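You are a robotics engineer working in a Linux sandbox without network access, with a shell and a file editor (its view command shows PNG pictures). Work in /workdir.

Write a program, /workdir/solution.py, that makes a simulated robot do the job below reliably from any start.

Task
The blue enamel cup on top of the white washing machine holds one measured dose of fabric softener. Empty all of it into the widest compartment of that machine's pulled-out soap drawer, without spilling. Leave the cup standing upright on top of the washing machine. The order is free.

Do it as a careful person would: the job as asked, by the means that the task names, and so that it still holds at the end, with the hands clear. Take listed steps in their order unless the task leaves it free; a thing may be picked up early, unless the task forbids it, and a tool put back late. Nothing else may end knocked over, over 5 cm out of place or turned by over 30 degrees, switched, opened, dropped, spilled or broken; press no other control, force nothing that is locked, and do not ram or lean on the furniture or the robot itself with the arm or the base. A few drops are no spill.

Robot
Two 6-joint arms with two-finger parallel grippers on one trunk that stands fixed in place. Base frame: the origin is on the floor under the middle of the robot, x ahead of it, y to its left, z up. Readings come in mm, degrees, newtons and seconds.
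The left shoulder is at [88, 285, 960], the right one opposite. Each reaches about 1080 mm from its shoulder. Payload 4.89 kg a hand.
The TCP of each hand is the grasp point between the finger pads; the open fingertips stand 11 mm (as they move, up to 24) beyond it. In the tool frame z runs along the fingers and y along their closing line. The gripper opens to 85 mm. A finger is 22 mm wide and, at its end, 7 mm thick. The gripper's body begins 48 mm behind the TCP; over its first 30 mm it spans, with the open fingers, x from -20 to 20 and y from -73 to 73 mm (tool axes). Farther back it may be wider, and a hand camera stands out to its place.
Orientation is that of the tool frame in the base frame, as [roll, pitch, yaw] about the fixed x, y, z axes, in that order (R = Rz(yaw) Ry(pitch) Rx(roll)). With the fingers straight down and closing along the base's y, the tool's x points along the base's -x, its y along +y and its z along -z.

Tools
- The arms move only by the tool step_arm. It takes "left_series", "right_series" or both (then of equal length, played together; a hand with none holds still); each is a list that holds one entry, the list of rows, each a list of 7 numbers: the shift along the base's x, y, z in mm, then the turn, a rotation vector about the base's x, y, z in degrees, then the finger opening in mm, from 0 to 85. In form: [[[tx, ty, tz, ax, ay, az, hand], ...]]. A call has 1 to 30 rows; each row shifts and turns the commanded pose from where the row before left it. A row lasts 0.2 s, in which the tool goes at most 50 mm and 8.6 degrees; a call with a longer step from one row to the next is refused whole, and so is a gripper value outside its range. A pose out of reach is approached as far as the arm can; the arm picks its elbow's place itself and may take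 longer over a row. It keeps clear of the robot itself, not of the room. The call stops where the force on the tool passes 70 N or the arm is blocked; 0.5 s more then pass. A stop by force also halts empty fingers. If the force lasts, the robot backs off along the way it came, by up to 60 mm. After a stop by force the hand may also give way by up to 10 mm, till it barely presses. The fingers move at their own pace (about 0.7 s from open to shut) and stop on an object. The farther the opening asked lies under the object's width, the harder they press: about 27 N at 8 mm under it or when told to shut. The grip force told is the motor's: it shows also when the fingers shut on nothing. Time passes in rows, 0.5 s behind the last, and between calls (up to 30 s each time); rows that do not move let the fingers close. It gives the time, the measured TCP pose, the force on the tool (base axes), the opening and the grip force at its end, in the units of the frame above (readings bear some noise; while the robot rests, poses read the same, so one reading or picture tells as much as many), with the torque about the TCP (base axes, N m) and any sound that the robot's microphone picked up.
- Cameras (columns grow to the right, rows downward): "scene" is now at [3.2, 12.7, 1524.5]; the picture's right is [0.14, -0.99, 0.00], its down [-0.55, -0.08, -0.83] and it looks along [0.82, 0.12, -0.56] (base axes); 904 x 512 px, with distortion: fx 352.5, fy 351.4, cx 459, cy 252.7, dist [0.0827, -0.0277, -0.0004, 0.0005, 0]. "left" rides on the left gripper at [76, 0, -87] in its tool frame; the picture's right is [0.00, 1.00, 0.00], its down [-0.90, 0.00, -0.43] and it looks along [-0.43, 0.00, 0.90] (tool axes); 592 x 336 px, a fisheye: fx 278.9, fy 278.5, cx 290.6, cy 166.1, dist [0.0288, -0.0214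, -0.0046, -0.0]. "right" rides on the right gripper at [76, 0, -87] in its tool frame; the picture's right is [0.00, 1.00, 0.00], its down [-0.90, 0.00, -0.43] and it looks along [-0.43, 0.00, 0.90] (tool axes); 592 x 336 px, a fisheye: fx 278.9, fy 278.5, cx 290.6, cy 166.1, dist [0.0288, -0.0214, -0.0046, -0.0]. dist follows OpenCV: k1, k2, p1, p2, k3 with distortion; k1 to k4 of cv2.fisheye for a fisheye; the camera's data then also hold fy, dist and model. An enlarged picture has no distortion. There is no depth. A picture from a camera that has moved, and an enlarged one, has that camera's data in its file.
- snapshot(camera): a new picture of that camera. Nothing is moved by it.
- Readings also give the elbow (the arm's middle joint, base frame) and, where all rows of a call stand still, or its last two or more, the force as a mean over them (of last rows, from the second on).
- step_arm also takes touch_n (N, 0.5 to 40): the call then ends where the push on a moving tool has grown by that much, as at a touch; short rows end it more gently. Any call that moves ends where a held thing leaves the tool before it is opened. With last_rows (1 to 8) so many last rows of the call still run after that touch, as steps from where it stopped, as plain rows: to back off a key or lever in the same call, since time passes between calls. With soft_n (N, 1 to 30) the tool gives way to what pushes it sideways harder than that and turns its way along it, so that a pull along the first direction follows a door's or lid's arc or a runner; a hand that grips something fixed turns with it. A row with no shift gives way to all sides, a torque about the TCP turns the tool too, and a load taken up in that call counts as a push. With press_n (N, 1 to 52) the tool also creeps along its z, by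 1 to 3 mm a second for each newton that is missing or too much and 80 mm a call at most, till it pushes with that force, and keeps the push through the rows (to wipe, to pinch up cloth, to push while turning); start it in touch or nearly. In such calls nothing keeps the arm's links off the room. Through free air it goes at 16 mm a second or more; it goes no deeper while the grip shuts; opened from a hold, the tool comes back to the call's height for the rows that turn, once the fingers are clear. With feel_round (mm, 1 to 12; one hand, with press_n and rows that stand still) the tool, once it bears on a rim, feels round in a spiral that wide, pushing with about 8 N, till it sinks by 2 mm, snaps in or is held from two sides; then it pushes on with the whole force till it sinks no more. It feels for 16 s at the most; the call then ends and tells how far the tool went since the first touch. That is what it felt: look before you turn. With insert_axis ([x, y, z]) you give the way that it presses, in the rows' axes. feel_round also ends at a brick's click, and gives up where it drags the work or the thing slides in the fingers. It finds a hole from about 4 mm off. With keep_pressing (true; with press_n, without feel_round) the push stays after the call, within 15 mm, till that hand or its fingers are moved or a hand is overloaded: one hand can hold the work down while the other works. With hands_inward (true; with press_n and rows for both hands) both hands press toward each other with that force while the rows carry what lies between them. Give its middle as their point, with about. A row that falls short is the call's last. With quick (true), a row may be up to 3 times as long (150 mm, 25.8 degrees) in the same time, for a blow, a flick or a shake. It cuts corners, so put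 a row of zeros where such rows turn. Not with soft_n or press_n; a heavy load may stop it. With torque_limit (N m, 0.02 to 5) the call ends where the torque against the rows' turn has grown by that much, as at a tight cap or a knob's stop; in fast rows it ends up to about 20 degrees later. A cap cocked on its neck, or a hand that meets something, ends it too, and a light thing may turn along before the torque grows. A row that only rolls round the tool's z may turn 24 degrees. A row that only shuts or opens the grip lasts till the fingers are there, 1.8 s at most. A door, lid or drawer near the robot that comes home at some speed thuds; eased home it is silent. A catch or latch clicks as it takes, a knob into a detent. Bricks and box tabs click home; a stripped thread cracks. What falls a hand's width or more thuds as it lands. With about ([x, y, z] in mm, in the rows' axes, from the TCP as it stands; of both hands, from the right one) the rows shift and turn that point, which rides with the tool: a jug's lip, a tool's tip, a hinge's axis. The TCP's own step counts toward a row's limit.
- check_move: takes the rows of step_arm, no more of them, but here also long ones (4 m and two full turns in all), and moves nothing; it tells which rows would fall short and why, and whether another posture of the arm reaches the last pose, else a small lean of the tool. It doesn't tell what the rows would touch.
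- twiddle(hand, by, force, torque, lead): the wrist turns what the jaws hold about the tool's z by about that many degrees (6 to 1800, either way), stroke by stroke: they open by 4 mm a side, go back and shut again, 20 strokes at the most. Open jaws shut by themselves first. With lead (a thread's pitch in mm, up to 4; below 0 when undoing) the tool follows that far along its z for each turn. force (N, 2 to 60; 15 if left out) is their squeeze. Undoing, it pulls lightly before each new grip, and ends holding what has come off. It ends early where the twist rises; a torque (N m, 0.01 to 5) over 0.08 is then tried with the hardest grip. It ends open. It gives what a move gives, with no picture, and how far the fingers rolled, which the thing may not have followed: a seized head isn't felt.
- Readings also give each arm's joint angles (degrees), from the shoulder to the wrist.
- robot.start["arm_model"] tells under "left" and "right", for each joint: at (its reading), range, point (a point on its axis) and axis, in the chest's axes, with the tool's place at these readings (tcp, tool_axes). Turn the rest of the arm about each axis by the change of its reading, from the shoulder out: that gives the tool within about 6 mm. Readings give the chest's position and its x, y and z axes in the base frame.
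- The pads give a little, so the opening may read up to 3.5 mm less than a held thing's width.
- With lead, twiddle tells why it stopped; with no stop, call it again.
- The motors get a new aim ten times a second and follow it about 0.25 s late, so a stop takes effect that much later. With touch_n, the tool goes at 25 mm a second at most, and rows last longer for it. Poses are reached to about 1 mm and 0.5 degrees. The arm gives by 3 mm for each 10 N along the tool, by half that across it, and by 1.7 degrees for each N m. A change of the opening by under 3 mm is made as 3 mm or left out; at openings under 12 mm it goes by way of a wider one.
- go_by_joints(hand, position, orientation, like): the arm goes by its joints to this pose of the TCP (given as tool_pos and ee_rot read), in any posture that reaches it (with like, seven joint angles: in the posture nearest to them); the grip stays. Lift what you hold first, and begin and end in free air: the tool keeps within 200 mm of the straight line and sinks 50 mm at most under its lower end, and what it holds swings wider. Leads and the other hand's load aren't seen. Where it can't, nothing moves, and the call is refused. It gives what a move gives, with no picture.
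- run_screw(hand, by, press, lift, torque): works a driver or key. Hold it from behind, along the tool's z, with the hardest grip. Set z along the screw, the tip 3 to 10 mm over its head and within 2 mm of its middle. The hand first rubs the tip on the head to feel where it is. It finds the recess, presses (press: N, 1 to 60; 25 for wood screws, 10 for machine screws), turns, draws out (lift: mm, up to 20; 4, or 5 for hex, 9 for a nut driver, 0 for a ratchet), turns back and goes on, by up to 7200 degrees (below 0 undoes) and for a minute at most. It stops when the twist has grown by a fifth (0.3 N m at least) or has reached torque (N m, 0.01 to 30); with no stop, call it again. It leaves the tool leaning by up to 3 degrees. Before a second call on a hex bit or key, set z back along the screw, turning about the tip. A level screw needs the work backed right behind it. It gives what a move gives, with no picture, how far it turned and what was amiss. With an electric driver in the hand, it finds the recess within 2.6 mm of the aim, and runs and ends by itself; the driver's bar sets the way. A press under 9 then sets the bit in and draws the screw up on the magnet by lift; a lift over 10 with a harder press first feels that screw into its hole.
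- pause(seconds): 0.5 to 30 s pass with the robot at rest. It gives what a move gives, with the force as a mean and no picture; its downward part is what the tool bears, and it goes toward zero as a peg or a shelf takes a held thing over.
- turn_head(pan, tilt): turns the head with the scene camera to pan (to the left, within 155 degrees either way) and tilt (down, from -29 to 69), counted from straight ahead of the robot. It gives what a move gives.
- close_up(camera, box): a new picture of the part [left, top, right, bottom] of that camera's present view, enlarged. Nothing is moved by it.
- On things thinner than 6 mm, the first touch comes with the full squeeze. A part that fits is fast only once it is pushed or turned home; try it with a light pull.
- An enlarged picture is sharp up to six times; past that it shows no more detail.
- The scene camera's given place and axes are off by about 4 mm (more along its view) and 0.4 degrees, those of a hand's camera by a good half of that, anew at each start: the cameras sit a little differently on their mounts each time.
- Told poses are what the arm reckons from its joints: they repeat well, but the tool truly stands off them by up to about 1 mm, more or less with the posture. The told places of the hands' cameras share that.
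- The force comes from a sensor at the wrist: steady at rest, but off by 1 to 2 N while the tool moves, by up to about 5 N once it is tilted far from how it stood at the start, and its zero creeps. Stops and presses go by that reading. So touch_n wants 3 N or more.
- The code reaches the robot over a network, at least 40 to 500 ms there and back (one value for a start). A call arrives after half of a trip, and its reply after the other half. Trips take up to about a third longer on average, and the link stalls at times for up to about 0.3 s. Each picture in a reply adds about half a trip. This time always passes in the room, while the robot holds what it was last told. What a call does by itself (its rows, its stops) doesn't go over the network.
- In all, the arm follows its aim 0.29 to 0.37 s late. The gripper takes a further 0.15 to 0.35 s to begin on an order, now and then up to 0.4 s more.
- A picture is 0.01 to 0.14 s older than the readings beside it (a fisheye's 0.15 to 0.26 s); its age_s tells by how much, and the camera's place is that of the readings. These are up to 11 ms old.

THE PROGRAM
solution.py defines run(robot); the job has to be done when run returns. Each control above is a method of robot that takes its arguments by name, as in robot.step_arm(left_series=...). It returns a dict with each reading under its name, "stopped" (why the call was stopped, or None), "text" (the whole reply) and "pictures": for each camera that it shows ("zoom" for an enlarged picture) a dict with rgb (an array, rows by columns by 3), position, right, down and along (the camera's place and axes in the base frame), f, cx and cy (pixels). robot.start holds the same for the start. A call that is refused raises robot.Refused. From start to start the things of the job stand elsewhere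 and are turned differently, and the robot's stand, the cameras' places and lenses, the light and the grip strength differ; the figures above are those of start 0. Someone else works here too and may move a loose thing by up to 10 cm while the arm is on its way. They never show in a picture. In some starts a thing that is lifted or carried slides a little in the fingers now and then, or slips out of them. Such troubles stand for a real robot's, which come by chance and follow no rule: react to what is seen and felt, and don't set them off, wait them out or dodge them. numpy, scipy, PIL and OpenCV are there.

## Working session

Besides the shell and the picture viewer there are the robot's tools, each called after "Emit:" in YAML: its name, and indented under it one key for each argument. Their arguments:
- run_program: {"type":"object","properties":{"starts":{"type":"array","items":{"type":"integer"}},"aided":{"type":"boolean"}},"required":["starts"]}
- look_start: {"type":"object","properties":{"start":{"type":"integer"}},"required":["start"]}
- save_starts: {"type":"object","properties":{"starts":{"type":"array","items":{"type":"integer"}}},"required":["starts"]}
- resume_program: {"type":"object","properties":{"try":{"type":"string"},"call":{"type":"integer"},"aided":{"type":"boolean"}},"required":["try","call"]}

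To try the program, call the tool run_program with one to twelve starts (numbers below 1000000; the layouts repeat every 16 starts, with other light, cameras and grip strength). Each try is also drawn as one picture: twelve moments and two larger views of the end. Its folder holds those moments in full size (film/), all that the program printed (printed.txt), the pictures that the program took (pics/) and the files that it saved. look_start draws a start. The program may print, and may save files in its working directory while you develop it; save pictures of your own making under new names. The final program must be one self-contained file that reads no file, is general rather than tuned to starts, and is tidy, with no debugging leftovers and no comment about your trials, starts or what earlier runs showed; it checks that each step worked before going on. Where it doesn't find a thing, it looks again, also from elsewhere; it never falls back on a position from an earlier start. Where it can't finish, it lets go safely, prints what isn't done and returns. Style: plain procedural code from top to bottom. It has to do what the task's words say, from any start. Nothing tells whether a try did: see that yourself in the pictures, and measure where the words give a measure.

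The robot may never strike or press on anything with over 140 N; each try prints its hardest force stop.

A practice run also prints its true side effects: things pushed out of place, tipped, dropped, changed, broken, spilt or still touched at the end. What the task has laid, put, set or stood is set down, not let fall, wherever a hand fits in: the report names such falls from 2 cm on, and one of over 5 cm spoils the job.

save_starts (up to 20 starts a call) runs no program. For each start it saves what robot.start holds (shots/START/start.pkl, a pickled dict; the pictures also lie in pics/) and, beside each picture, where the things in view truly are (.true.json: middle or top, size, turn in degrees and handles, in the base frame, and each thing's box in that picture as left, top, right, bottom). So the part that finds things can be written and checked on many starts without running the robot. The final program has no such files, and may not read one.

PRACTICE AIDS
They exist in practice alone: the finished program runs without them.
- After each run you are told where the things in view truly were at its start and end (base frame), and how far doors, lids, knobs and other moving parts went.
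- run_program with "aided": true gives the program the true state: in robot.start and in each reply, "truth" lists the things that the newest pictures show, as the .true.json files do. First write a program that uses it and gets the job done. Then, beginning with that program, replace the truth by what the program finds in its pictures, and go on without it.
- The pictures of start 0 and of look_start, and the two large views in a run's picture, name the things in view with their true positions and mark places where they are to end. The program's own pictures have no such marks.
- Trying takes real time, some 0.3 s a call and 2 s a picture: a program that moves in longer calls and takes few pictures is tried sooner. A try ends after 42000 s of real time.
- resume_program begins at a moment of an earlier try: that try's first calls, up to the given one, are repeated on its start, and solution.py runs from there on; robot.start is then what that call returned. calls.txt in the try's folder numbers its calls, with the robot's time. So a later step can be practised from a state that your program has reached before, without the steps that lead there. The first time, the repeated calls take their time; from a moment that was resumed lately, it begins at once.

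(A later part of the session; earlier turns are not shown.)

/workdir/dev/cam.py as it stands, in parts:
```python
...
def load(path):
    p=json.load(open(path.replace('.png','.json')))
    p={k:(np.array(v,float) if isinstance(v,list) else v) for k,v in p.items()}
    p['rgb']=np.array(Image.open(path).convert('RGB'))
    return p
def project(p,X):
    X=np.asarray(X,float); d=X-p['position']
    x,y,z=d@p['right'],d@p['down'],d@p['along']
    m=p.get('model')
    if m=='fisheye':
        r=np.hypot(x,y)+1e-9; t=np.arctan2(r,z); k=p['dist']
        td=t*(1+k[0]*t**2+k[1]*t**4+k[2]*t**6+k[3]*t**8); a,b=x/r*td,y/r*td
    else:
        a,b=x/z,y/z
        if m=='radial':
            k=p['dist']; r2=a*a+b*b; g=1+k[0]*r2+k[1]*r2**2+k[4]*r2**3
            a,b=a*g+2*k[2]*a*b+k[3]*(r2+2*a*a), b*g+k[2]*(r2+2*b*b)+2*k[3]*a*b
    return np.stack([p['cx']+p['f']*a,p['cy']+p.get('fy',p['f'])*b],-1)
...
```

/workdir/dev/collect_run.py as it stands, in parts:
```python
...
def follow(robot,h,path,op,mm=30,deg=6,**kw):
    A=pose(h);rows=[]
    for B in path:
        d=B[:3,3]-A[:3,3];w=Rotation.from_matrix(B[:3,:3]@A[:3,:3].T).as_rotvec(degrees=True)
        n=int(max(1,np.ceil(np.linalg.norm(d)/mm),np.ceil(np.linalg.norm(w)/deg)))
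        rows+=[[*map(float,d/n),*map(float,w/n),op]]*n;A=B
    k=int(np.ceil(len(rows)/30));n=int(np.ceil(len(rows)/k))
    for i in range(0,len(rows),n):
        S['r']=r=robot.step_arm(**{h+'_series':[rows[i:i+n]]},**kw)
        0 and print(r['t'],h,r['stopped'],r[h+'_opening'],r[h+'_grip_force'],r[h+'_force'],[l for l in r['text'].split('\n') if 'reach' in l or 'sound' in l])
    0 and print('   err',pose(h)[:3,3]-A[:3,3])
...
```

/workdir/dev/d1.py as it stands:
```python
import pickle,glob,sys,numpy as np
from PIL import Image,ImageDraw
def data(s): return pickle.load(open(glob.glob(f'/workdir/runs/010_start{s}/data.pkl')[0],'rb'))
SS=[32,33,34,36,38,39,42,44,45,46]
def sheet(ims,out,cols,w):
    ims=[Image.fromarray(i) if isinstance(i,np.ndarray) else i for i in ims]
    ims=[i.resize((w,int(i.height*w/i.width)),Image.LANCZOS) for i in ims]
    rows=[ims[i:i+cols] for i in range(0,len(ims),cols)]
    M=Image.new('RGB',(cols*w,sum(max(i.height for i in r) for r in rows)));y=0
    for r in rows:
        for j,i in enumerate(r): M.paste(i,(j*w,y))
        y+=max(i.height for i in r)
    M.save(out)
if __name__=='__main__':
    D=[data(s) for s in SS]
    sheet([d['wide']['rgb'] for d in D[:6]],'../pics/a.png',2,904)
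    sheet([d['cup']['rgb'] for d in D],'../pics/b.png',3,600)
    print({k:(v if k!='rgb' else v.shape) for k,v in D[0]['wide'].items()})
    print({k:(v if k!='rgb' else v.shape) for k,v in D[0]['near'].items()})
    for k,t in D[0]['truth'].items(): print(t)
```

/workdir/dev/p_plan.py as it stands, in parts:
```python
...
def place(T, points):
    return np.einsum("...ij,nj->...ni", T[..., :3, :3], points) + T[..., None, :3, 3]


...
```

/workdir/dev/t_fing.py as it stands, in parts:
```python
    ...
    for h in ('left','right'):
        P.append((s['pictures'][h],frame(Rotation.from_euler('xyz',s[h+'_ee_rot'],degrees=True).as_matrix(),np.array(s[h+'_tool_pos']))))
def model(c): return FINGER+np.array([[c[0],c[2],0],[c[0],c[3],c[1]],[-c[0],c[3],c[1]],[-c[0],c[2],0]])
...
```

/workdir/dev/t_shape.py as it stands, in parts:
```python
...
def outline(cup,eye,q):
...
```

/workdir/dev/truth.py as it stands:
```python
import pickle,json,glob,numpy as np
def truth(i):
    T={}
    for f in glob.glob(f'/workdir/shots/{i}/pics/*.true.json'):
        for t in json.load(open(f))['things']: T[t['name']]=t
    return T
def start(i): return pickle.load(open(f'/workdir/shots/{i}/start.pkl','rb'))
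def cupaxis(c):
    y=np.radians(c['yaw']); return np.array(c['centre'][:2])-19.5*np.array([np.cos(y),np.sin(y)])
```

View /workdir/pics/a.png

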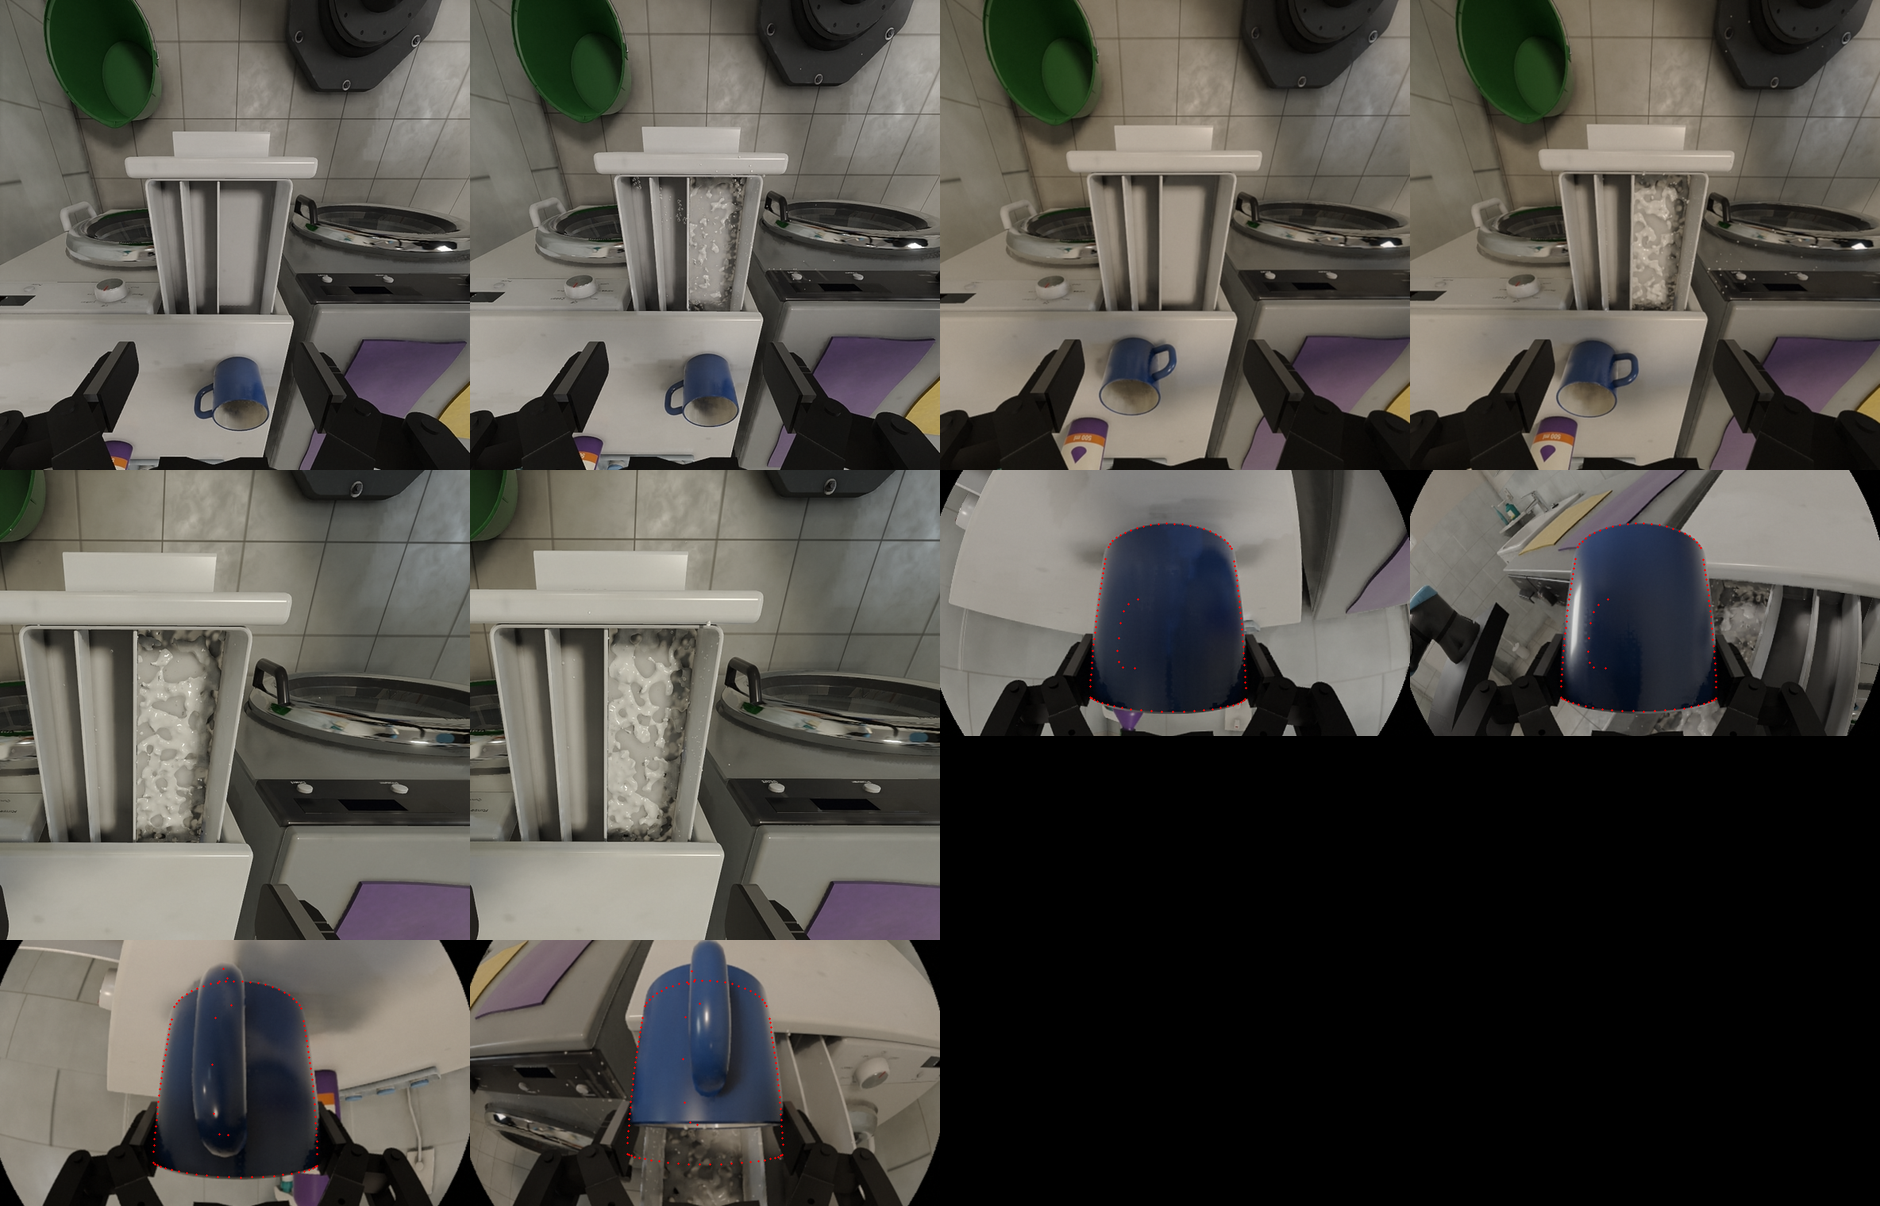

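```bash
cd /workdir/dev; cat > final.py <<'E'
"""Empties the blue cup into the widest compartment of the soap drawer and stands it back on the machine.

Lengths are in mm, angles in degrees, poses are 4 x 4 matrices in the base frame.
Machine frame: origin on the floor under the front face, at the drawer's middle; u to the right, v into the machine.
Cup frame: origin in the middle of its foot, x toward the handle, z toward the mouth.
"""
import itertools

import cv2
import numpy as np
from scipy.spatial.transform import Rotation

UP = np.array([0.0, 0.0, 1.0])
SIDE = {"left": 1, "right": -1}

# The machine: heights, and boxes (low corner, high corner) that arm and cup keep out of.
TOP_Z, LID_Z, PANEL_Z, RIM_Z, FLOOR_Z = 850.0, 835.0, 823.0, 812.0, 755.0
DRAWER_HALF = 86
ROOM = np.array([
    [-114, -2, 0, 485, 600, TOP_Z],           # washing machine
    [-108, -230, 700, 108, -180, PANEL_Z],    # front of the drawer
    [-20, 435, 0, 280, 560, TOP_Z + 22],      # dish
    [300, 400, 0, 500, 560, TOP_Z + 320],     # spray bottle
    [-750, -12, 0, -130, 600, TOP_Z + 5],     # dryer
    [-750, 590, 0, 600, 700, 2500],           # back wall
    [500, -1500, 0, 600, 700, 2500],          # side wall
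    [-750, 380, 1290, 600, 700, 1700]])       # wall cabinet
# Its edges: height, middle (u, v), length along u and v, and the side that is brighter (0: a bright line).
DRAWER_EDGES = ([(RIM_Z, side * DRAWER_HALF, v, 0, 75, 0) for side in (-1, 1) for v in (-130, -50)]
                + [(z, u, v, 80, 0, sign) for z, v, sign in ((LID_Z, 0, 1), (PANEL_Z, -185, -1)) for u in (-43, 43)])
FAR_EDGES = ([(LID_Z, u, 0, 170, 0, 1) for u in (200, 380)] + [(TOP_Z, u, 550, 150, 0, -1) for u in (-30, 200)]
             + [(TOP_Z, u, v, 0, 180, sign) for u, sign in ((-112, 1), (483, -1)) for v in (95, 275)])
NEAR_EDGES = ([(RIM_Z, side * (DRAWER_HALF + 2), v, 0, 75, -side) for side in (-1, 1) for v in (-130, -50)]
              + [(PANEL_Z, side * 107, -194, 0, 12, -side) for side in (-1, 1)] + [(TOP_Z, -112, 30, 0, 50, 1)])

# The cup and the softener bottle.
FOOT_R, CUP_R, CUP_H, HANDLE_R = 37.5, 40.0, 80.0, 5.8
HANDLE = np.array([[40, 0, 66], [60, 0, 66], [69, 0, 62], [73, 0, 53], [72, 0, 42], [70, 0, 30],
                   [65, 0, 21], [56, 0, 17], [40, 0, 17]], float)
BOTTLE_R, BOTTLE_H = 33.0, 255.0

# The robot: joint ranges, spheres (x, y, z, radius) round the hand, and the outline of an open finger's pad.
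JOINT_LOW = np.array([-170, -95, 2, -66, 12, -175])
JOINT_HIGH = np.array([170, 112, 164, 273, 168, 175])
HAND = np.array([(0, side * y, z, r) for side in (-1, 1)
                 for y, z, r in ((47, 3, 13), (50, -18, 14), (60, -40, 18), (56, -78, 20))]
                + [(0, 0, z, 41) for z in (-85, -120, -160, -200)] + [(81, 0, -99, 21), (-42, 0, -100, 22)], float)
PAD = np.array([[12.5, 43, -24], [12.5, 43, 11.5], [-11.2, 43, 11.5], [-11.2, 43, -24]])
PARK = {"left": [400, 480, 1200], "right": [380, -380, 1200]}
HEAD_POSES = [(5, 38), (-15, 42), (25, 42), (5, 25), (5, 52)]

# The way the job is done.
OPEN, HOLD = 85, 60          # finger openings
PITCH, GRIP_H = 42.0, 63.0   # the fingers point this far down and hold the cup this far over its foot
FAR, NEAR = 110, 55          # the hand stops this far from the grasp to look
CARRY = 20.0                 # height of the carried cup over the machine
LIP_V = -110                 # where along the drawer the lip is held
DRY_TILT, EMPTY_TILT, FULL_TILT = 42.0, 100.0, 108.0


class Unfinished(Exception):
    """The job cannot be carried on."""


# ---------------------------------------------------------------- poses

def turn(axis, degrees):
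    vector = np.radians(np.asarray(degrees, float))[..., None] * np.eye(3)["xyz".index(axis)]
    return Rotation.from_rotvec(vector.reshape(-1, 3)).as_matrix().reshape(vector.shape[:-1] + (3, 3))


def frame(R=np.eye(3), p=np.zeros(3)):
    T = np.zeros(np.broadcast_shapes(np.shape(R)[:-2], np.shape(p)[:-1]) + (4, 4))
    T[..., :3, :3], T[..., :3, 3], T[..., 3, 3] = R, p, 1
    return T


def shifted(T, by):
    return frame(T[..., :3, :3], T[..., :3, 3] + by)


def backed(tool, by):
    return shifted(tool, -by * tool[..., :3, 2])


def place(T, points):
    return np.einsum("...ij,nj->...ni", T[..., :3, :3], points) + T[..., None, :3, 3]


def wrap(degrees):
    return (degrees + 180) % 360 - 180


def heading(vector):
    return np.degrees(np.arctan2(vector[..., 1], vector[..., 0]))


def tilt_of(cup):
    return np.degrees(np.arccos(np.clip(cup[2, 2], -1, 1)))


def difference(A, B):
    """The shift and the rotation vector that lead from pose A to pose B."""
    return B[:3, 3] - A[:3, 3], Rotation.from_matrix(B[:3, :3] @ A[:3, :3].T).as_rotvec(degrees=True)


def close_to(A, B, mm, degrees):
    shift, spin = difference(A, B)
    return np.linalg.norm(shift) < mm and np.linalg.norm(spin) < degrees


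def subdivided(poses, mm, degrees):
    """The straight way through the poses, in steps no longer than given."""
    path = [poses[0]]
    for A, B in zip(poses, poses[1:]):
        shift, spin = difference(A, B)
        steps = int(max(np.linalg.norm(shift) / mm, np.linalg.norm(spin) / degrees)) + 1
        s = np.arange(1, steps + 1)[:, None] / steps
        path += list(frame(Rotation.from_rotvec(s * spin, degrees=True).as_matrix() @ A[:3, :3], A[:3, 3] + s * shift))
    return np.array(path)


# ---------------------------------------------------------------- planning

def arm_shape(hand, tool):
    """Joint angles, spare reach, and spheres round hand and forearm, for any array of tool poses."""
    side, x, z = SIDE[hand], tool[..., :3, 0], tool[..., :3, 2]
    shoulder, upper, fore = np.array([60, 420 * side, 960.0]), 425, 392
    wrist = tool[..., :3, 3] - 242 * z
    d = wrist - shoulder
    pan = np.arctan2(d[..., 1], d[..., 0]) + side * np.arcsin(np.minimum(134 / np.hypot(d[..., 0], d[..., 1]), 1))
    ahead = np.stack([np.cos(pan), np.sin(pan), 0 * pan], -1)
    inward = side * np.cross(ahead, UP)
    link = side * np.cross(inward, z)
    link /= np.linalg.norm(link, axis=-1, keepdims=True) + 1e-9
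    end = wrist - 100 * link
    out, up = ((end - shoulder) * ahead).sum(-1), end[..., 2] - shoulder[2]
    span = np.hypot(out, up)
    bend = np.arccos(np.clip((span ** 2 - upper ** 2 - fore ** 2) / (2 * upper * fore), -1, 1))
    lean = np.arctan2(out, up) - np.arctan2(fore * np.sin(bend), upper + fore * np.cos(bend))
    nod = (lean + bend + np.pi / 2 - np.arctan2((link * ahead).sum(-1), link[..., 2]) + 1.33) % (2 * np.pi) - 1.33
    roll = side * np.arctan2((np.cross(link, x) * z).sum(-1), -(x * link).sum(-1))
    joints = np.degrees(np.stack([-side * pan, lean, bend, nod, np.arccos((z * inward).sum(-1)), roll], -1))
    elbow = shoulder + upper * (np.sin(lean)[..., None] * ahead + np.cos(lean)[..., None] * UP)
    links = [wrist - 20 * z, wrist - 50 * link] + [end - t * inward for t in (0, 50, 100, 147)]
    links += [(1 - s) * (end - 127 * inward) + s * elbow for s in np.linspace(0.15, 1, 6)]
    centres = np.concatenate([place(tool, HAND[:, :3]), np.stack(links, -2)], -2)
    return joints, upper + fore - span, centres, np.r_[HAND[:, 3], [46] * len(links)]


def clearance(state, centres, radii):
    """The least gap between these spheres and the room, the drawer's walls and the bottle."""
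    local = (centres - state["machine"][:3, 3]) @ state["machine"][:3, :3]
    gap = np.inf
    for box in state["boxes"]:
        outside = np.maximum(box[:3] - local, local - box[3:])
        gap = np.minimum(gap, np.linalg.norm(np.maximum(outside, 0), axis=-1) + np.minimum(outside.max(-1), 0))
    if "bottle" in state:
        offset = centres - state["bottle"]
        sideways = np.hypot(offset[..., 0], offset[..., 1]) - BOTTLE_R - 5
        gap = np.minimum(gap, np.maximum(sideways, offset[..., 2] - BOTTLE_H))
    return (gap - radii).min(-1)


def arm_margin(state, hand, path):
    """How well a path of the tool keeps off the room, the joints' stops and the end of the reach (about mm)."""
    joints, reach, centres, radii = arm_shape(hand, path)
    to_stops = np.minimum(joints - JOINT_LOW, JOINT_HIGH - joints)[..., [0, 1, 3, 4, 5]].min(-1)
    margin = np.minimum.reduce([clearance(state, centres, radii), 2 * to_stops, 3 * reach]).min(-1)
    return np.where(np.abs(np.diff(joints, axis=-2)).max((-1, -2)) < 60, margin, -100)


def cup_margin(state, path):
    ring = CUP_R * turn("z", np.arange(0, 360, 15))[:, :, 0]
    points = np.concatenate([ring + h * UP for h in (0, CUP_H / 2, CUP_H)] + [HANDLE])
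    return clearance(state, place(path, points), np.r_[[0] * 3 * len(ring), [HANDLE_R] * len(HANDLE)]).min(-1)


def pour_path(state, tilt, lip, towards, swing, gap):
    """Poses of the cup as it tilts toward the drawer's front with its lip over the compartment.

    lip is the lip's angle from the handle, towards the pour's angle from the drawer's length, swing a turn about
    the vertical that is used up before the softener runs, and gap the lip's last height over the drawer's walls.
    """
    tilt = np.asarray(tilt, float) + 0 * lip
    direction = heading(-state["machine"][:3, 1]) + towards + swing * np.clip(1 - tilt / DRY_TILT, 0, 1)
    R = turn("z", direction) @ turn("y", tilt)
    lowest = RIM_Z + gap + (TOP_Z + CARRY - RIM_Z - gap) * np.clip((60 - tilt) / 30, 0, 1)
    height = lowest + CUP_H * np.maximum(np.cos(np.radians(tilt)), 0) + 0.5 * np.maximum(tilt - 95, 0)
    spot = state["machine"][:3] @ [np.mean(state["compartment"]), LIP_V, 0, 1]
    return frame(R @ turn("z", -lip + 0 * tilt), spot + height[..., None] * UP - R @ [CUP_R, 0, CUP_H])


def grasp_path(hand, grasp):
    """The tool's way from its parking place to the grasp."""
    return subdivided([parked(hand), backed(grasp, FAR + 60), backed(grasp, FAR), grasp], 60, 15)


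def can_carry(state, hand, cup, grip, pour, margin):
    path = subdivided([cup, shifted(cup, CARRY * UP), pour_path(state, 0, *pour)], 25, 12)
    return arm_margin(state, hand, path @ grip) > margin and cup_margin(state, path[1:]) > margin - 3


def best_pours(state, hand, cup, grip):
    """The best few ways to pour with this grip, each with its merit. A low lip splashes least."""
    lips = [lip for lip in wrap(heading(grip[:3, 2]) + np.arange(-60, 61, 15)) if abs(lip) >= 45]
    pours = np.array(list(itertools.product(lips, (-20, 0, 20), (-90, -45, 0, 45, 90, 135), (-4, 6, 16, 30))))
    paths = pour_path(state, np.linspace(0, FULL_TILT, 13), *pours.T[..., None])
    margin = np.minimum(arm_margin(state, hand, paths @ grip), cup_margin(state, paths) + 6)
    lip, towards, swing, gap = pours.T
    merit = (2 * np.minimum(margin, 20) - 0.6 * gap - 0.15 * abs(towards) - 0.03 * abs(swing)
             - 0.3 * np.maximum(75 - abs(lip), 0))
    good = ((merit[i], pours[i]) for i in np.argsort(-merit)
            if margin[i] > 8 and can_carry(state, hand, cup, grip, pours[i], 8))
    return list(itertools.islice(good, 3))


def plans(state, cup):
    """Yields (hand, grip, pour), the better ones first. The handle lies before or behind the fingers."""
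    grasps = []
    for hand, approach in itertools.product(SIDE, np.r_[-45:46:5, 140:221:5]):
        grip = frame(turn("z", approach) @ turn("y", 90 + PITCH), GRIP_H * UP)
        margin = arm_margin(state, hand, grasp_path(hand, cup @ grip))
        if margin > 8:
            by_handle = np.interp(abs(wrap(approach)), [0, 34, 48, 138, 153], [-15, 0, -8, -8, 0])
            roll = abs(arm_shape(hand, cup @ grip)[0][5])
            grasps.append((min(margin, 30) + by_handle - 0.1 * roll, hand, grip))
    grasps.sort(key=lambda grasp: -grasp[0])
    for first in range(0, len(grasps), 6):
        found = [(merit + more, hand, grip, pour) for merit, hand, grip in grasps[first:first + 6]
                 for more, pour in best_pours(state, hand, cup, grip)]
        for _, hand, grip, pour in sorted(found, key=lambda plan: -plan[0]):
            yield hand, grip, pour


# ---------------------------------------------------------------- reading pictures

def project(picture, points):
    x, y, z = ((points - picture["position"]) @ picture[axis] for axis in ("right", "down", "along"))
    off_axis = np.hypot(x, y) + 1e-9
    t, terms = np.arctan2(off_axis, z), list(picture.get("dist", []))
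    if picture.get("model") != "fisheye":
        t, terms = np.tan(np.minimum(t, 1.05)), terms[:2]
    scale = np.minimum(t, 1.75) * np.polyval(terms[::-1] + [1], np.minimum(t, 1.75) ** 2) / off_axis
    return np.stack([picture["cx"] + picture["f"] * x * scale,
                     picture["cy"] + picture.get("fy", picture["f"]) * y * scale], -1)


def pixels_per_mm(picture, cup):
    return picture["f"] / np.linalg.norm(cup[:3] @ [0, 0, CUP_H / 2, 1] - picture["position"])


def sample(image, pixels):
    return cv2.remap(image, pixels.astype(np.float32), None, cv2.INTER_LINEAR, borderMode=cv2.BORDER_REPLICATE)


def log_colours(picture):
    return np.log(cv2.GaussianBlur(picture["rgb"].astype(np.float32), (0, 0), 0.7) + 10)


def colour_masks(picture):
    """Where the picture shows the cup's enamel and the bottle's purple, judged against its white parts."""
    colours = log_colours(picture)
    few = colours[::4, ::4].reshape(-1, 3)
    white = np.median(few[few.sum(1) >= np.percentile(few.sum(1), 65)], 0)
    red, green, blue = np.moveaxis(colours - white, -1, 0)
    enamel = (blue - red > 0.22) & (green - red > -0.03) & (blue - green > 0.13)
    purple = (blue - green > 0.3) & (red - green > 0.15)
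    return enamel * np.clip((-red - 0.45) / 0.35, 0, 1), purple.astype(np.float32)


def plan_view(picture, grey, machine, us, vs, z):
    """The picture as seen from straight above, for things at height z."""
    grid = np.stack(np.broadcast_arrays(us, vs[:, None], z), -1)
    return sample(grey, project(picture, grid @ machine[:3, :3].T + machine[:3, 3]))


def ridge(view, wide):
    return view - np.maximum(np.roll(view, wide, -1), np.roll(view, -wide, -1))


def match_machine(picture, guess, edges, reach, turns, step):
    """The machine's pose near guess whose edges show best in the picture, and how well they do (0 to 1)."""
    grey = log_colours(picture).mean(-1)
    n = int(reach / step)
    middles = np.array(edges)[:, 1:3].T
    us, vs = (step * np.arange((m.min() - 95) // step - n, (m.max() + 95) // step + n) for m in middles)
    best = guess, 0
    for angle in turns:
        machine = guess @ frame(turn("z", angle))
        views = {z: plan_view(picture, grey, machine, us, vs, z) for z in {edge[0] for edge in edges}}
        total = 0
        for z, u, v, long_u, long_v, sign in edges:
            view = cv2.blur(views[z], (int(long_u / step) | 1, int(long_v / step) | 1))
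            if sign:
                line = sign * cv2.Sobel(view, -1, int(long_u == 0), int(long_v == 0)) / 4
            else:
                line = 2 * ridge(view, round(5 / step))
            i, j = np.searchsorted(vs, v - step / 2), np.searchsorted(us, u - step / 2)
            line = np.maximum(line[i - n:i + n + 1, j - n:j + n + 1], 0)
            total = total + line / (line + 0.03 * step ** 0.5)
        total = cv2.GaussianBlur(total, (0, 0), 0.8) / len(edges)
        i, j = np.unravel_index(total.argmax(), total.shape)
        if total[i, j] > best[1]:
            best = machine @ frame(p=step * np.array([j - n, i - n, 0])), total[i, j]
    return best


def widest_compartment(picture, machine):
    """The u of the two walls of the widest of the drawer's three compartments."""
    us = np.arange(-DRAWER_HALF, DRAWER_HALF + 1.0)
    view = plan_view(picture, log_colours(picture).mean(-1), machine, us, np.arange(-170.0, -20), RIM_Z)
    strength = np.where(abs(us) < DRAWER_HALF - 20, ridge(view.mean(0), 5), -1)
    first = us[strength.argmax()]
    second = us[np.where(abs(us - first) > 20, strength, -1).argmax()]
    walls = np.sort([-DRAWER_HALF, first, second, DRAWER_HALF])
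    widest = np.diff(walls).argmax()
    return walls[widest:widest + 2]


def floor_roughness(picture, machine, compartment):
    """How mottled the compartment's floor looks: it is smooth until softener lies on it."""
    us = np.mean(compartment) + np.arange(-25.0, 26)
    view = plan_view(picture, log_colours(picture).mean(-1), machine, us, np.arange(-165.0, -15), FLOOR_Z)
    along = cv2.GaussianBlur(view, (0, 0), 2)
    return np.median(abs(along[8:] - 2 * along[4:-4] + along[:-8]))


def search_top(picture, machine, mask, radius, heights, top):
    """The spot on the machine where an upright round thing of the mask's colour fits best, and how well."""
    spots = place(machine, np.array([(u, v, TOP_Z) for u in range(-100, 475, 5) for v in range(10, 540, 5)]))
    towards = ((picture["position"] - spots) * [1, 1, 0])[:, None]
    towards /= np.linalg.norm(towards, axis=-1, keepdims=True)
    mask = np.pad(mask[1:-1, 1:-1], 1)

    def shown(pattern):
        aside, before, height = np.array(pattern).T[..., None]
        points = spots[:, None] + radius * (aside * np.cross(UP, towards) + before * towards) + height * UP
        return sample(mask, project(picture, points)).mean(1)

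    score = shown([(a, np.sqrt(1 - a * a), h) for a in (-0.8, -0.4, 0, 0.4, 0.8) for h in heights])
    score -= 0.5 * shown([(a, 0, h) for a in (-1.25, 1.25) for h in heights])
    score -= 0.6 * shown([(a, before, h) for a in (-0.3, 0, 0.3) for before, h in ((1.3, 0), (0, top))])
    return spots[score.argmax()], score.max()


def search_cup(picture, machine):
    return search_top(picture, machine, colour_masks(picture)[0], CUP_R, (8, 25, 45, 70), CUP_H + 5)


def search_bottle(picture, machine):
    return search_top(picture, machine, colour_masks(picture)[1], BOTTLE_R, (8, 16, 150, 175), BOTTLE_H - 15)


def fit_outline(picture, outline, spread, searches):
    """Changes the parameters of a dark thing's outline until it lies on the picture's edges.

    outline gives lines of points for the parameters, spread tells how far each is likely to change, and searches
    how many pixels off an edge is sought in each round. Gives the parameters and the share of points that fit.
    """
    red = np.exp(log_colours(picture)[..., 0] / 2)
    spread = np.array(spread, float)
    change = 0 * spread

    def misses(parameters):
        return ((project(picture, outline(parameters)).reshape(-1, 2) - edges) * normals).sum(1)

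    for search in searches:
        pixels = project(picture, outline(change))
        tangents = np.gradient(pixels, axis=1).reshape(-1, 2)
        normals = tangents[:, ::-1] * [1, -1] / (np.linalg.norm(tangents, axis=1, keepdims=True) + 1e-9)
        pixels, offsets = pixels.reshape(-1, 2), np.arange(-search - 1, search + 1.1, 0.25)
        profiles = sample(red, pixels[:, None] + offsets[:, None] * normals[:, None])
        rises = (profiles[:, 8:] - profiles[:, :-8]) * np.exp(-0.5 * (offsets[4:-4] / search) ** 2)
        edges = pixels + offsets[4:-4][rises.argmax(1), None] * normals
        weights = np.clip(rises.max(1) - 0.3, 0, 1)
        slopes = np.stack([misses(change + 0.01 * e) - misses(change) for e in np.eye(len(change))], 1) / 0.01
        for _ in range(3):
            miss = misses(change)
            trust = weights / (4 + (8 * miss / search) ** 2)
            change = change - np.linalg.solve(slopes.T @ (trust[:, None] * slopes) + np.diag(spread ** -2),
                                              slopes.T @ (trust * miss) + change / spread ** 2)
    return change, np.mean((abs(misses(change)) < 0.5 * searches[-1]) & (weights > 0.1))


def pad_outline(tool):
    s = np.linspace(0.15, 0.85, 12)[:, None]
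    lines = PAD[:-1, None] * (1 - s) + PAD[1:, None] * s
    return np.concatenate([lines[:, ::-1], lines * [1, -1, 1]]) @ tool[:3, :3].T + tool[:3, 3]


def cup_outline(cup, eye):
    """Foot, side, rim and side of the cup's wall as seen from eye."""
    x, y, z = (eye - cup[:3, 3]) @ cup[:3, :3]
    s = np.linspace(0.06, 0.94, 24)
    half = np.arccos(FOOT_R / max(np.hypot(x, y), CUP_R))
    angles = np.arctan2(y, x) + half * np.stack([1 - 2 * s, -1 + 0 * s, 2 * s - 1, 1 + 0 * s])
    rise = np.stack([0 * s, s, 1 + 0 * s, 1 - s])
    radii = FOOT_R + (CUP_R - FOOT_R) * rise
    radii[2] -= 2.5 * np.clip((z - CUP_H) / 10, 0, 1)
    points = np.stack([radii * np.cos(angles), radii * np.sin(angles), 2.5 + (CUP_H - 2.5) * rise], -1)
    return points @ cup[:3, :3].T + cup[:3, 3]


def nudged(cup, change):
    """The cup shifted along its x, y and z, and leant about its x and y at the height of the grip."""
    R = Rotation.from_rotvec([change[3], change[4], 0], degrees=True).as_matrix()
    return cup @ frame(R, change[:3] + GRIP_H * (UP - R @ UP))


def fit_cup(picture, cup, spread, search):
    searches = np.maximum(pixels_per_mm(picture, cup) * search * np.array([1, 0.6, 0.3, 0.15, 0]), 2.5)
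    change, share = fit_outline(picture, lambda c: cup_outline(nudged(cup, c), picture["position"]), spread, searches)
    return nudged(cup, change), share


def fit_standing_cup(picture, cup, search):
    fitted, share = fit_cup(picture, cup, [search, search, 2, 0.3, 0.3], search)
    return frame(cup[:3, :3], [*fitted[:2, 3], TOP_Z]), share


def fit_held_cup(picture, tool, grip):
    """The grip as the hand's camera shows it: the cup may have slid and leant between the pads."""
    to_fingers = frame(turn("z", heading(grip[:3, 1]) - 90))
    cup = tool @ np.linalg.inv(grip) @ to_fingers
    guesses = [nudged(cup, np.array([0, 0, slide, 0, lean])) for slide in (0, -9, -18, 9) for lean in (0, -12, 12)]
    fits = [fit_cup(picture, guess, [8, 2, 8, 3, 8], 6) for guess in guesses]
    fitted, share = max(fits, key=lambda fit: fit[1] + 0.05 * close_to(fit[0], cup, 4, 3))
    return to_fingers @ np.linalg.inv(fitted) @ tool, share


def stroke(shape, pixels, width):
    points = np.round(16 * pixels).astype(np.int32)
    return cv2.polylines(np.zeros(shape, np.uint8), [points], False, 1, max(round(width), 1), shift=4) > 0


def handle_scores(picture, cup, yaws):
    """For each heading, how much of a handle shows: as enamel beside the cup, or by its edges before the wall."""
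    red, scale = log_colours(picture)[..., 0], pixels_per_mm(picture, cup)
    ring = turn("z", np.arange(0, 360, 5))[:, :, 0]
    rims = project(picture, place(cup, np.r_[FOOT_R * ring, CUP_R * ring + CUP_H * UP]))
    hull = cv2.convexHull(rims.astype(np.float32))[:, 0]
    body = cv2.fillConvexPoly(np.zeros(red.shape, np.uint8), np.round(16 * hull).astype(np.int32), 1, shift=4) > 0
    border = stroke(red.shape, np.r_[hull, hull[:1]], 1.5 * scale)
    colour = (1.5 * colour_masks(picture)[0] - 0.5) * ~(body | border)
    edges = (np.clip(5 * scale * np.hypot(*np.gradient(red)), 0, 1) - 0.4) * (body & ~border)
    scores = []
    for handle in place(frame(turn("z", yaws), cup[:3, 3]), HANDLE):
        outer, inner = (stroke(red.shape, project(picture, handle), width * scale) for width in (12, 9))
        in_front = (handle[0] - cup[:3, 3])[:2] @ (picture["position"] - handle[0])[:2] > 0
        scores.append(colour[inner].sum() + in_front * edges[outer & ~inner].sum())
    return np.array(scores) / scale ** 2


# ---------------------------------------------------------------- moving and looking

def tool_pose(state, hand):
    readings = state["readings"]
    R = Rotation.from_euler("xyz", readings[hand + "_ee_rot"], degrees=True).as_matrix()
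    return frame(R, readings[hand + "_tool_pos"])


def parked(hand):
    return frame(turn("y", 180), PARK[hand])


def series(hand, path, opening):
    rows = [np.r_[difference(A, B) + (opening,)].tolist() for A, B in zip(path, path[1:])]
    return {hand + "_series": [rows]}


def move(robot, state, hand, poses, opening, mm=40, degrees=7, **options):
    """Takes the tool through the poses, and tells whether it arrived."""
    path = subdivided([tool_pose(state, hand), *poses], mm, degrees)
    for first in range(1, len(path), 30):
        part = [tool_pose(state, hand), *path[first:first + 30]]
        state["readings"] = robot.step_arm(**series(hand, part, opening), **options)
        if state["readings"]["stopped"] or not close_to(tool_pose(state, hand), part[-1], 4, 2.5):
            return False
    return True


def set_fingers(robot, state, hand, opening):
    state["readings"] = robot.step_arm(**series(hand, [np.eye(4)] * 3, opening))


def travel(robot, state, hand, target):
    """Takes the open hand to target, high enough to keep clear of the room, and tells whether it arrived."""
    start = tool_pose(state, hand)
    if close_to(start, target, 3, 2):
        return True
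    ways = [[backed(start, first), backed(target, last), target] for first in (0, 60, 140) for last in (0, 60, 140)]
    margins = [min(arm_margin(state, hand, subdivided([start, *way], 30, 10)), 25) for way in ways]
    return max(margins) > 0 and move(robot, state, hand, ways[np.argmax(margins)], OPEN)


def park(robot, state):
    for hand in SIDE:
        if not travel(robot, state, hand, parked(hand)):
            raise Unfinished(f"the {hand} arm finds no way back")


def zoom(robot, camera, picture, point, half):
    """An enlarged picture of the part of the camera's view that lies round point, half mm up and down."""
    rows, columns = picture["rgb"].shape[:2]
    high = np.clip(picture["f"] * half / np.linalg.norm(point - picture["position"]), rows / 12, rows / 2)
    size = high * np.array([columns / rows, 1])
    middle = np.clip(project(picture, point), size, [columns, rows] - size)
    return robot.close_up(camera=camera, box=np.r_[middle - size, middle + size].astype(int).tolist())["pictures"]["zoom"]


def head_views(robot, state):
    """Yields the head's picture and its enlarged middle, for one direction of the head after the other."""
    for pan, tilt in HEAD_POSES:
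        state["readings"] = robot.turn_head(pan=pan, tilt=tilt)
        scene = robot.snapshot(camera="scene")["pictures"]["scene"]
        yield scene, zoom(robot, "scene", scene, scene["position"] + 1000 * scene["along"], 400)


def hand_view(robot, state, hand, calibrate=False):
    """A picture of the hand's camera, its place corrected by where it sees the open fingers."""
    state["readings"] = robot.snapshot(camera=hand)
    picture, tool = state["readings"]["pictures"][hand], tool_pose(state, hand)
    if calibrate:
        offset, share = fit_outline(picture, lambda c: pad_outline(tool @ frame(p=c)), [5, 5, 5], [24, 16, 10, 6, 4, 2.5])
        if share > 0.8:
            state["camera offset"][hand] = offset
    return dict(picture, position=picture["position"] - tool[:3, :3] @ state["camera offset"][hand])


# ---------------------------------------------------------------- the steps of the job

def find_machine(robot, state):
    for _, picture in head_views(robot, state):
        ahead = picture["position"] + picture["along"] * (TOP_Z - picture["position"][2]) / picture["along"][2]
        machine, score = match_machine(picture, frame(p=ahead * [1, 1, 0]), DRAWER_EDGES + FAR_EDGES,
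                                       400, np.arange(-81, 82, 3), 5)
        if score > 0.36:
            state["machine"], state["boxes"] = machine, ROOM
            return
    raise Unfinished("the washing machine with its open drawer was not found")


def drawer_views(robot, state):
    """Yields enlarged pictures of the drawer from above, from one side after the other."""
    for hand, yaw in (("left", 75), ("left", 90), ("right", 90)):
        if hand == "right":
            park(robot, state)
        if travel(robot, state, hand, state["machine"] @ frame(turn("z", yaw) @ turn("y", 172), [0, -115, 1040])):
            picture = hand_view(robot, state, hand, calibrate=True)
            enlarged = zoom(robot, hand, picture, state["machine"][:3] @ [0, -90, RIM_Z, 1], 100)
            yield dict(enlarged, position=picture["position"])


def measure_drawer(robot, state):
    for picture in drawer_views(robot, state):
        machine, score = match_machine(picture, state["machine"], DRAWER_EDGES + NEAR_EDGES,
                                       30, np.arange(-4, 4.1, 0.5), 1)
        left, right = compartment = widest_compartment(picture, machine)
        if score > 0.45 and 70 < right - left < 110:
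            walls = [[-DRAWER_HALF - 2, -185, 740, left + 2, 0, RIM_Z], [right - 2, -185, 740, DRAWER_HALF + 2, 0, RIM_Z]]
            state["machine"], state["compartment"], state["boxes"] = machine, compartment, np.r_[ROOM, walls]
            state["dry floor"] = floor_roughness(picture, machine, compartment)
            return
    raise Unfinished("the drawer's widest compartment was not made out")


def find_cup(robot, state):
    """The standing cup as the head sees it, and how well each heading in yaws suits its handle."""
    park(robot, state)
    for scene, picture in head_views(robot, state):
        spot, score = search_bottle(picture, state["machine"])
        if score > 0.45:
            state["bottle"] = spot
        spot, score = search_cup(picture, state["machine"])
        if score > 0.5:
            picture = zoom(robot, "scene", scene, spot + CUP_H / 2 * UP, 120)
            cup, share = fit_standing_cup(picture, frame(p=spot), 10)
            if share > 0.5:
                return cup, handle_scores(picture, cup, YAWS)
    raise Unfinished("the cup was not found standing on the machine")


def choose_plan(robot, state, cup):
    """The best plan that the robot itself confirms to be in reach."""
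    for hand, grip, pour in itertools.islice(plans(state, cup), 60):
        cups = [cup, shifted(cup, CARRY * UP), *pour_path(state, np.linspace(0, FULL_TILT + 3, 13), *pour)]
        path = [tool_pose(state, hand), backed(cup @ grip, FAR), *(cups @ grip)]
        if "every row is in reach" in robot.check_move(**series(hand, path, OPEN))["text"]:
            return hand, grip, pour
    raise Unfinished("no way was found to take the cup and pour from it")


def plan_holds(state, cup, hand, grip, pour):
    way_in = np.array([backed(cup @ grip, back) for back in (FAR, NEAR, 0)])
    return arm_margin(state, hand, way_in) > 4 and can_carry(state, hand, cup, grip, pour, 4)


def approach_cup(robot, state):
    """Brings an open hand before the cup, by a plan that suits what its camera shows from there.

    Gives the cup's pose and the plan, or None where the cup is not where the head saw it.
    """
    cup, scores = find_cup(robot, state)
    for _ in range(3):
        cup = frame(turn("z", YAWS[scores.argmax()]), cup[:3, 3])
        hand, grip, pour = choose_plan(robot, state, cup)
        other = "left" if hand == "right" else "right"
        if not (travel(robot, state, other, parked(other)) and travel(robot, state, hand, backed(cup @ grip, FAR))):
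            return None
        picture = hand_view(robot, state, hand, calibrate=True)
        spot, score = search_cup(picture, state["machine"])
        if score < 0.4 or np.linalg.norm(spot - cup[:3, 3]) > 35:
            return None
        cup, share = fit_standing_cup(picture, frame(cup[:3, :3], spot), 10)
        if share < 0.55:
            return None
        spot, score = search_bottle(picture, state["machine"])
        if score > 0.75:
            state["bottle"] = spot
        scores = scores + handle_scores(picture, cup, YAWS)
        if abs(wrap(YAWS[scores.argmax()] - heading(cup[:3, 0]))) <= 6 and plan_holds(state, cup, hand, grip, pour):
            return cup, (hand, grip, pour)
    return None


def take_cup(robot, state, cup, hand, grip):
    """Closes the fingers round the standing cup, and tells whether they hold it."""
    for _ in range(3):
        if not move(robot, state, hand, [backed(cup @ grip, NEAR)], OPEN, mm=15):
            return False
        cup, share = fit_standing_cup(hand_view(robot, state, hand, calibrate=True), cup, 6)
        if share < 0.55:
            return False
        if close_to(tool_pose(state, hand), backed(cup @ grip, NEAR), 2.5, 2.5):
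            break
    if not move(robot, state, hand, [cup @ grip], OPEN, mm=5, touch_n=6):
        return False
    seen, share = fit_cup(hand_view(robot, state, hand), cup, [5, 5, 2, 1, 1], 5)
    if share < 0.4 or not close_to(seen, cup, 7, 5):
        return False
    set_fingers(robot, state, hand, HOLD)
    state["hand"], state["grip"], state["home"] = hand, grip, cup
    return check_hold(robot, state)


def holding(state):
    return "hand" in state and abs(state["readings"][state["hand"] + "_opening"] - 2 * CUP_R) < 8


def held_cup(state):
    return tool_pose(state, state["hand"]) @ np.linalg.inv(state["grip"])


def check_hold(robot, state):
    """Measures anew how the cup sits in the fingers, and tells whether it sits firmly."""
    picture = hand_view(robot, state, state["hand"])
    if not holding(state):
        return False
    grip, share = fit_held_cup(picture, tool_pose(state, state["hand"]), state["grip"])
    if share > 0.4:
        state["grip"] = grip
    return share > 0.4 and np.hypot(*grip[:2, 3]) < 14 and grip[2, 3] < CUP_H - 3


def carry(robot, state, cups, mm=25, degrees=6):
    """Takes the held cup through the poses, and tells whether it arrived and still sits firmly."""
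    if not holding(state):
        return False
    arrived = move(robot, state, state["hand"], np.array(cups) @ state["grip"], HOLD, mm, degrees)
    return check_hold(robot, state) and arrived


def tilt_cup(robot, state, pour, first, last, step, rest=0):
    tilts = np.linspace(first, last, int(abs(last - first) / step) + 2)[1:]
    return carry(robot, state, pour_path(state, np.r_[tilts, [last] * rest], *pour), 40, 7.5)


def pour_out(robot, state, pour):
    """Carries the cup to the drawer, tips it out and brings it back. Tells whether it was tipped far enough."""
    lifted, upright = shifted(state["home"], CARRY * UP), pour_path(state, 0, *pour)
    if not carry(robot, state, [lifted], mm=7):
        return False
    emptied = False
    if carry(robot, state, [upright]) and tilt_cup(robot, state, pour, 0, DRY_TILT, 4):
        for _ in range(3):
            tilt_cup(robot, state, pour, tilt_of(held_cup(state)), FULL_TILT, 2.8, rest=5)
            emptied = holding(state) and tilt_of(held_cup(state)) > EMPTY_TILT
            if emptied or not holding(state):
                break
    if emptied:
        state["readings"] = robot.pause(seconds=1.5)
    if tilt_of(held_cup(state)) > 20:
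        tilt_cup(robot, state, pour, tilt_of(held_cup(state)), 0, 5)
    carry(robot, state, [lifted])
    return emptied


def put_down(robot, state):
    """Lowers the held cup onto its place until it stands, and opens the fingers."""
    hand, home = state["hand"], state["home"]
    for _ in range(3):
        if holding(state) and not close_to(held_cup(state), shifted(home, 3 * UP), 6, 2.5):
            carry(robot, state, [shifted(home, 7 * UP)], mm=7, degrees=3)
    for _ in range(3):
        if not holding(state):
            return
        move(robot, state, hand, [shifted(home, -6 * UP) @ state["grip"]], HOLD, mm=2, touch_n=3.5)
        check_hold(robot, state)
        if holding(state) and close_to(held_cup(state), home, 20, 6) and held_cup(state)[2, 3] < TOP_Z + 3:
            set_fingers(robot, state, hand, OPEN)
            del state["hand"]
            return
    raise Unfinished("the cup could not be stood on the machine, so it is still held")


def withdraw(robot, state, hand):
    """Draws the empty hand back from the cup. Shut fingers rise out of it before they open."""
    state.pop("hand", None)
    opening = state["readings"][hand + "_opening"]
    if opening < 2 * CUP_R - 8:
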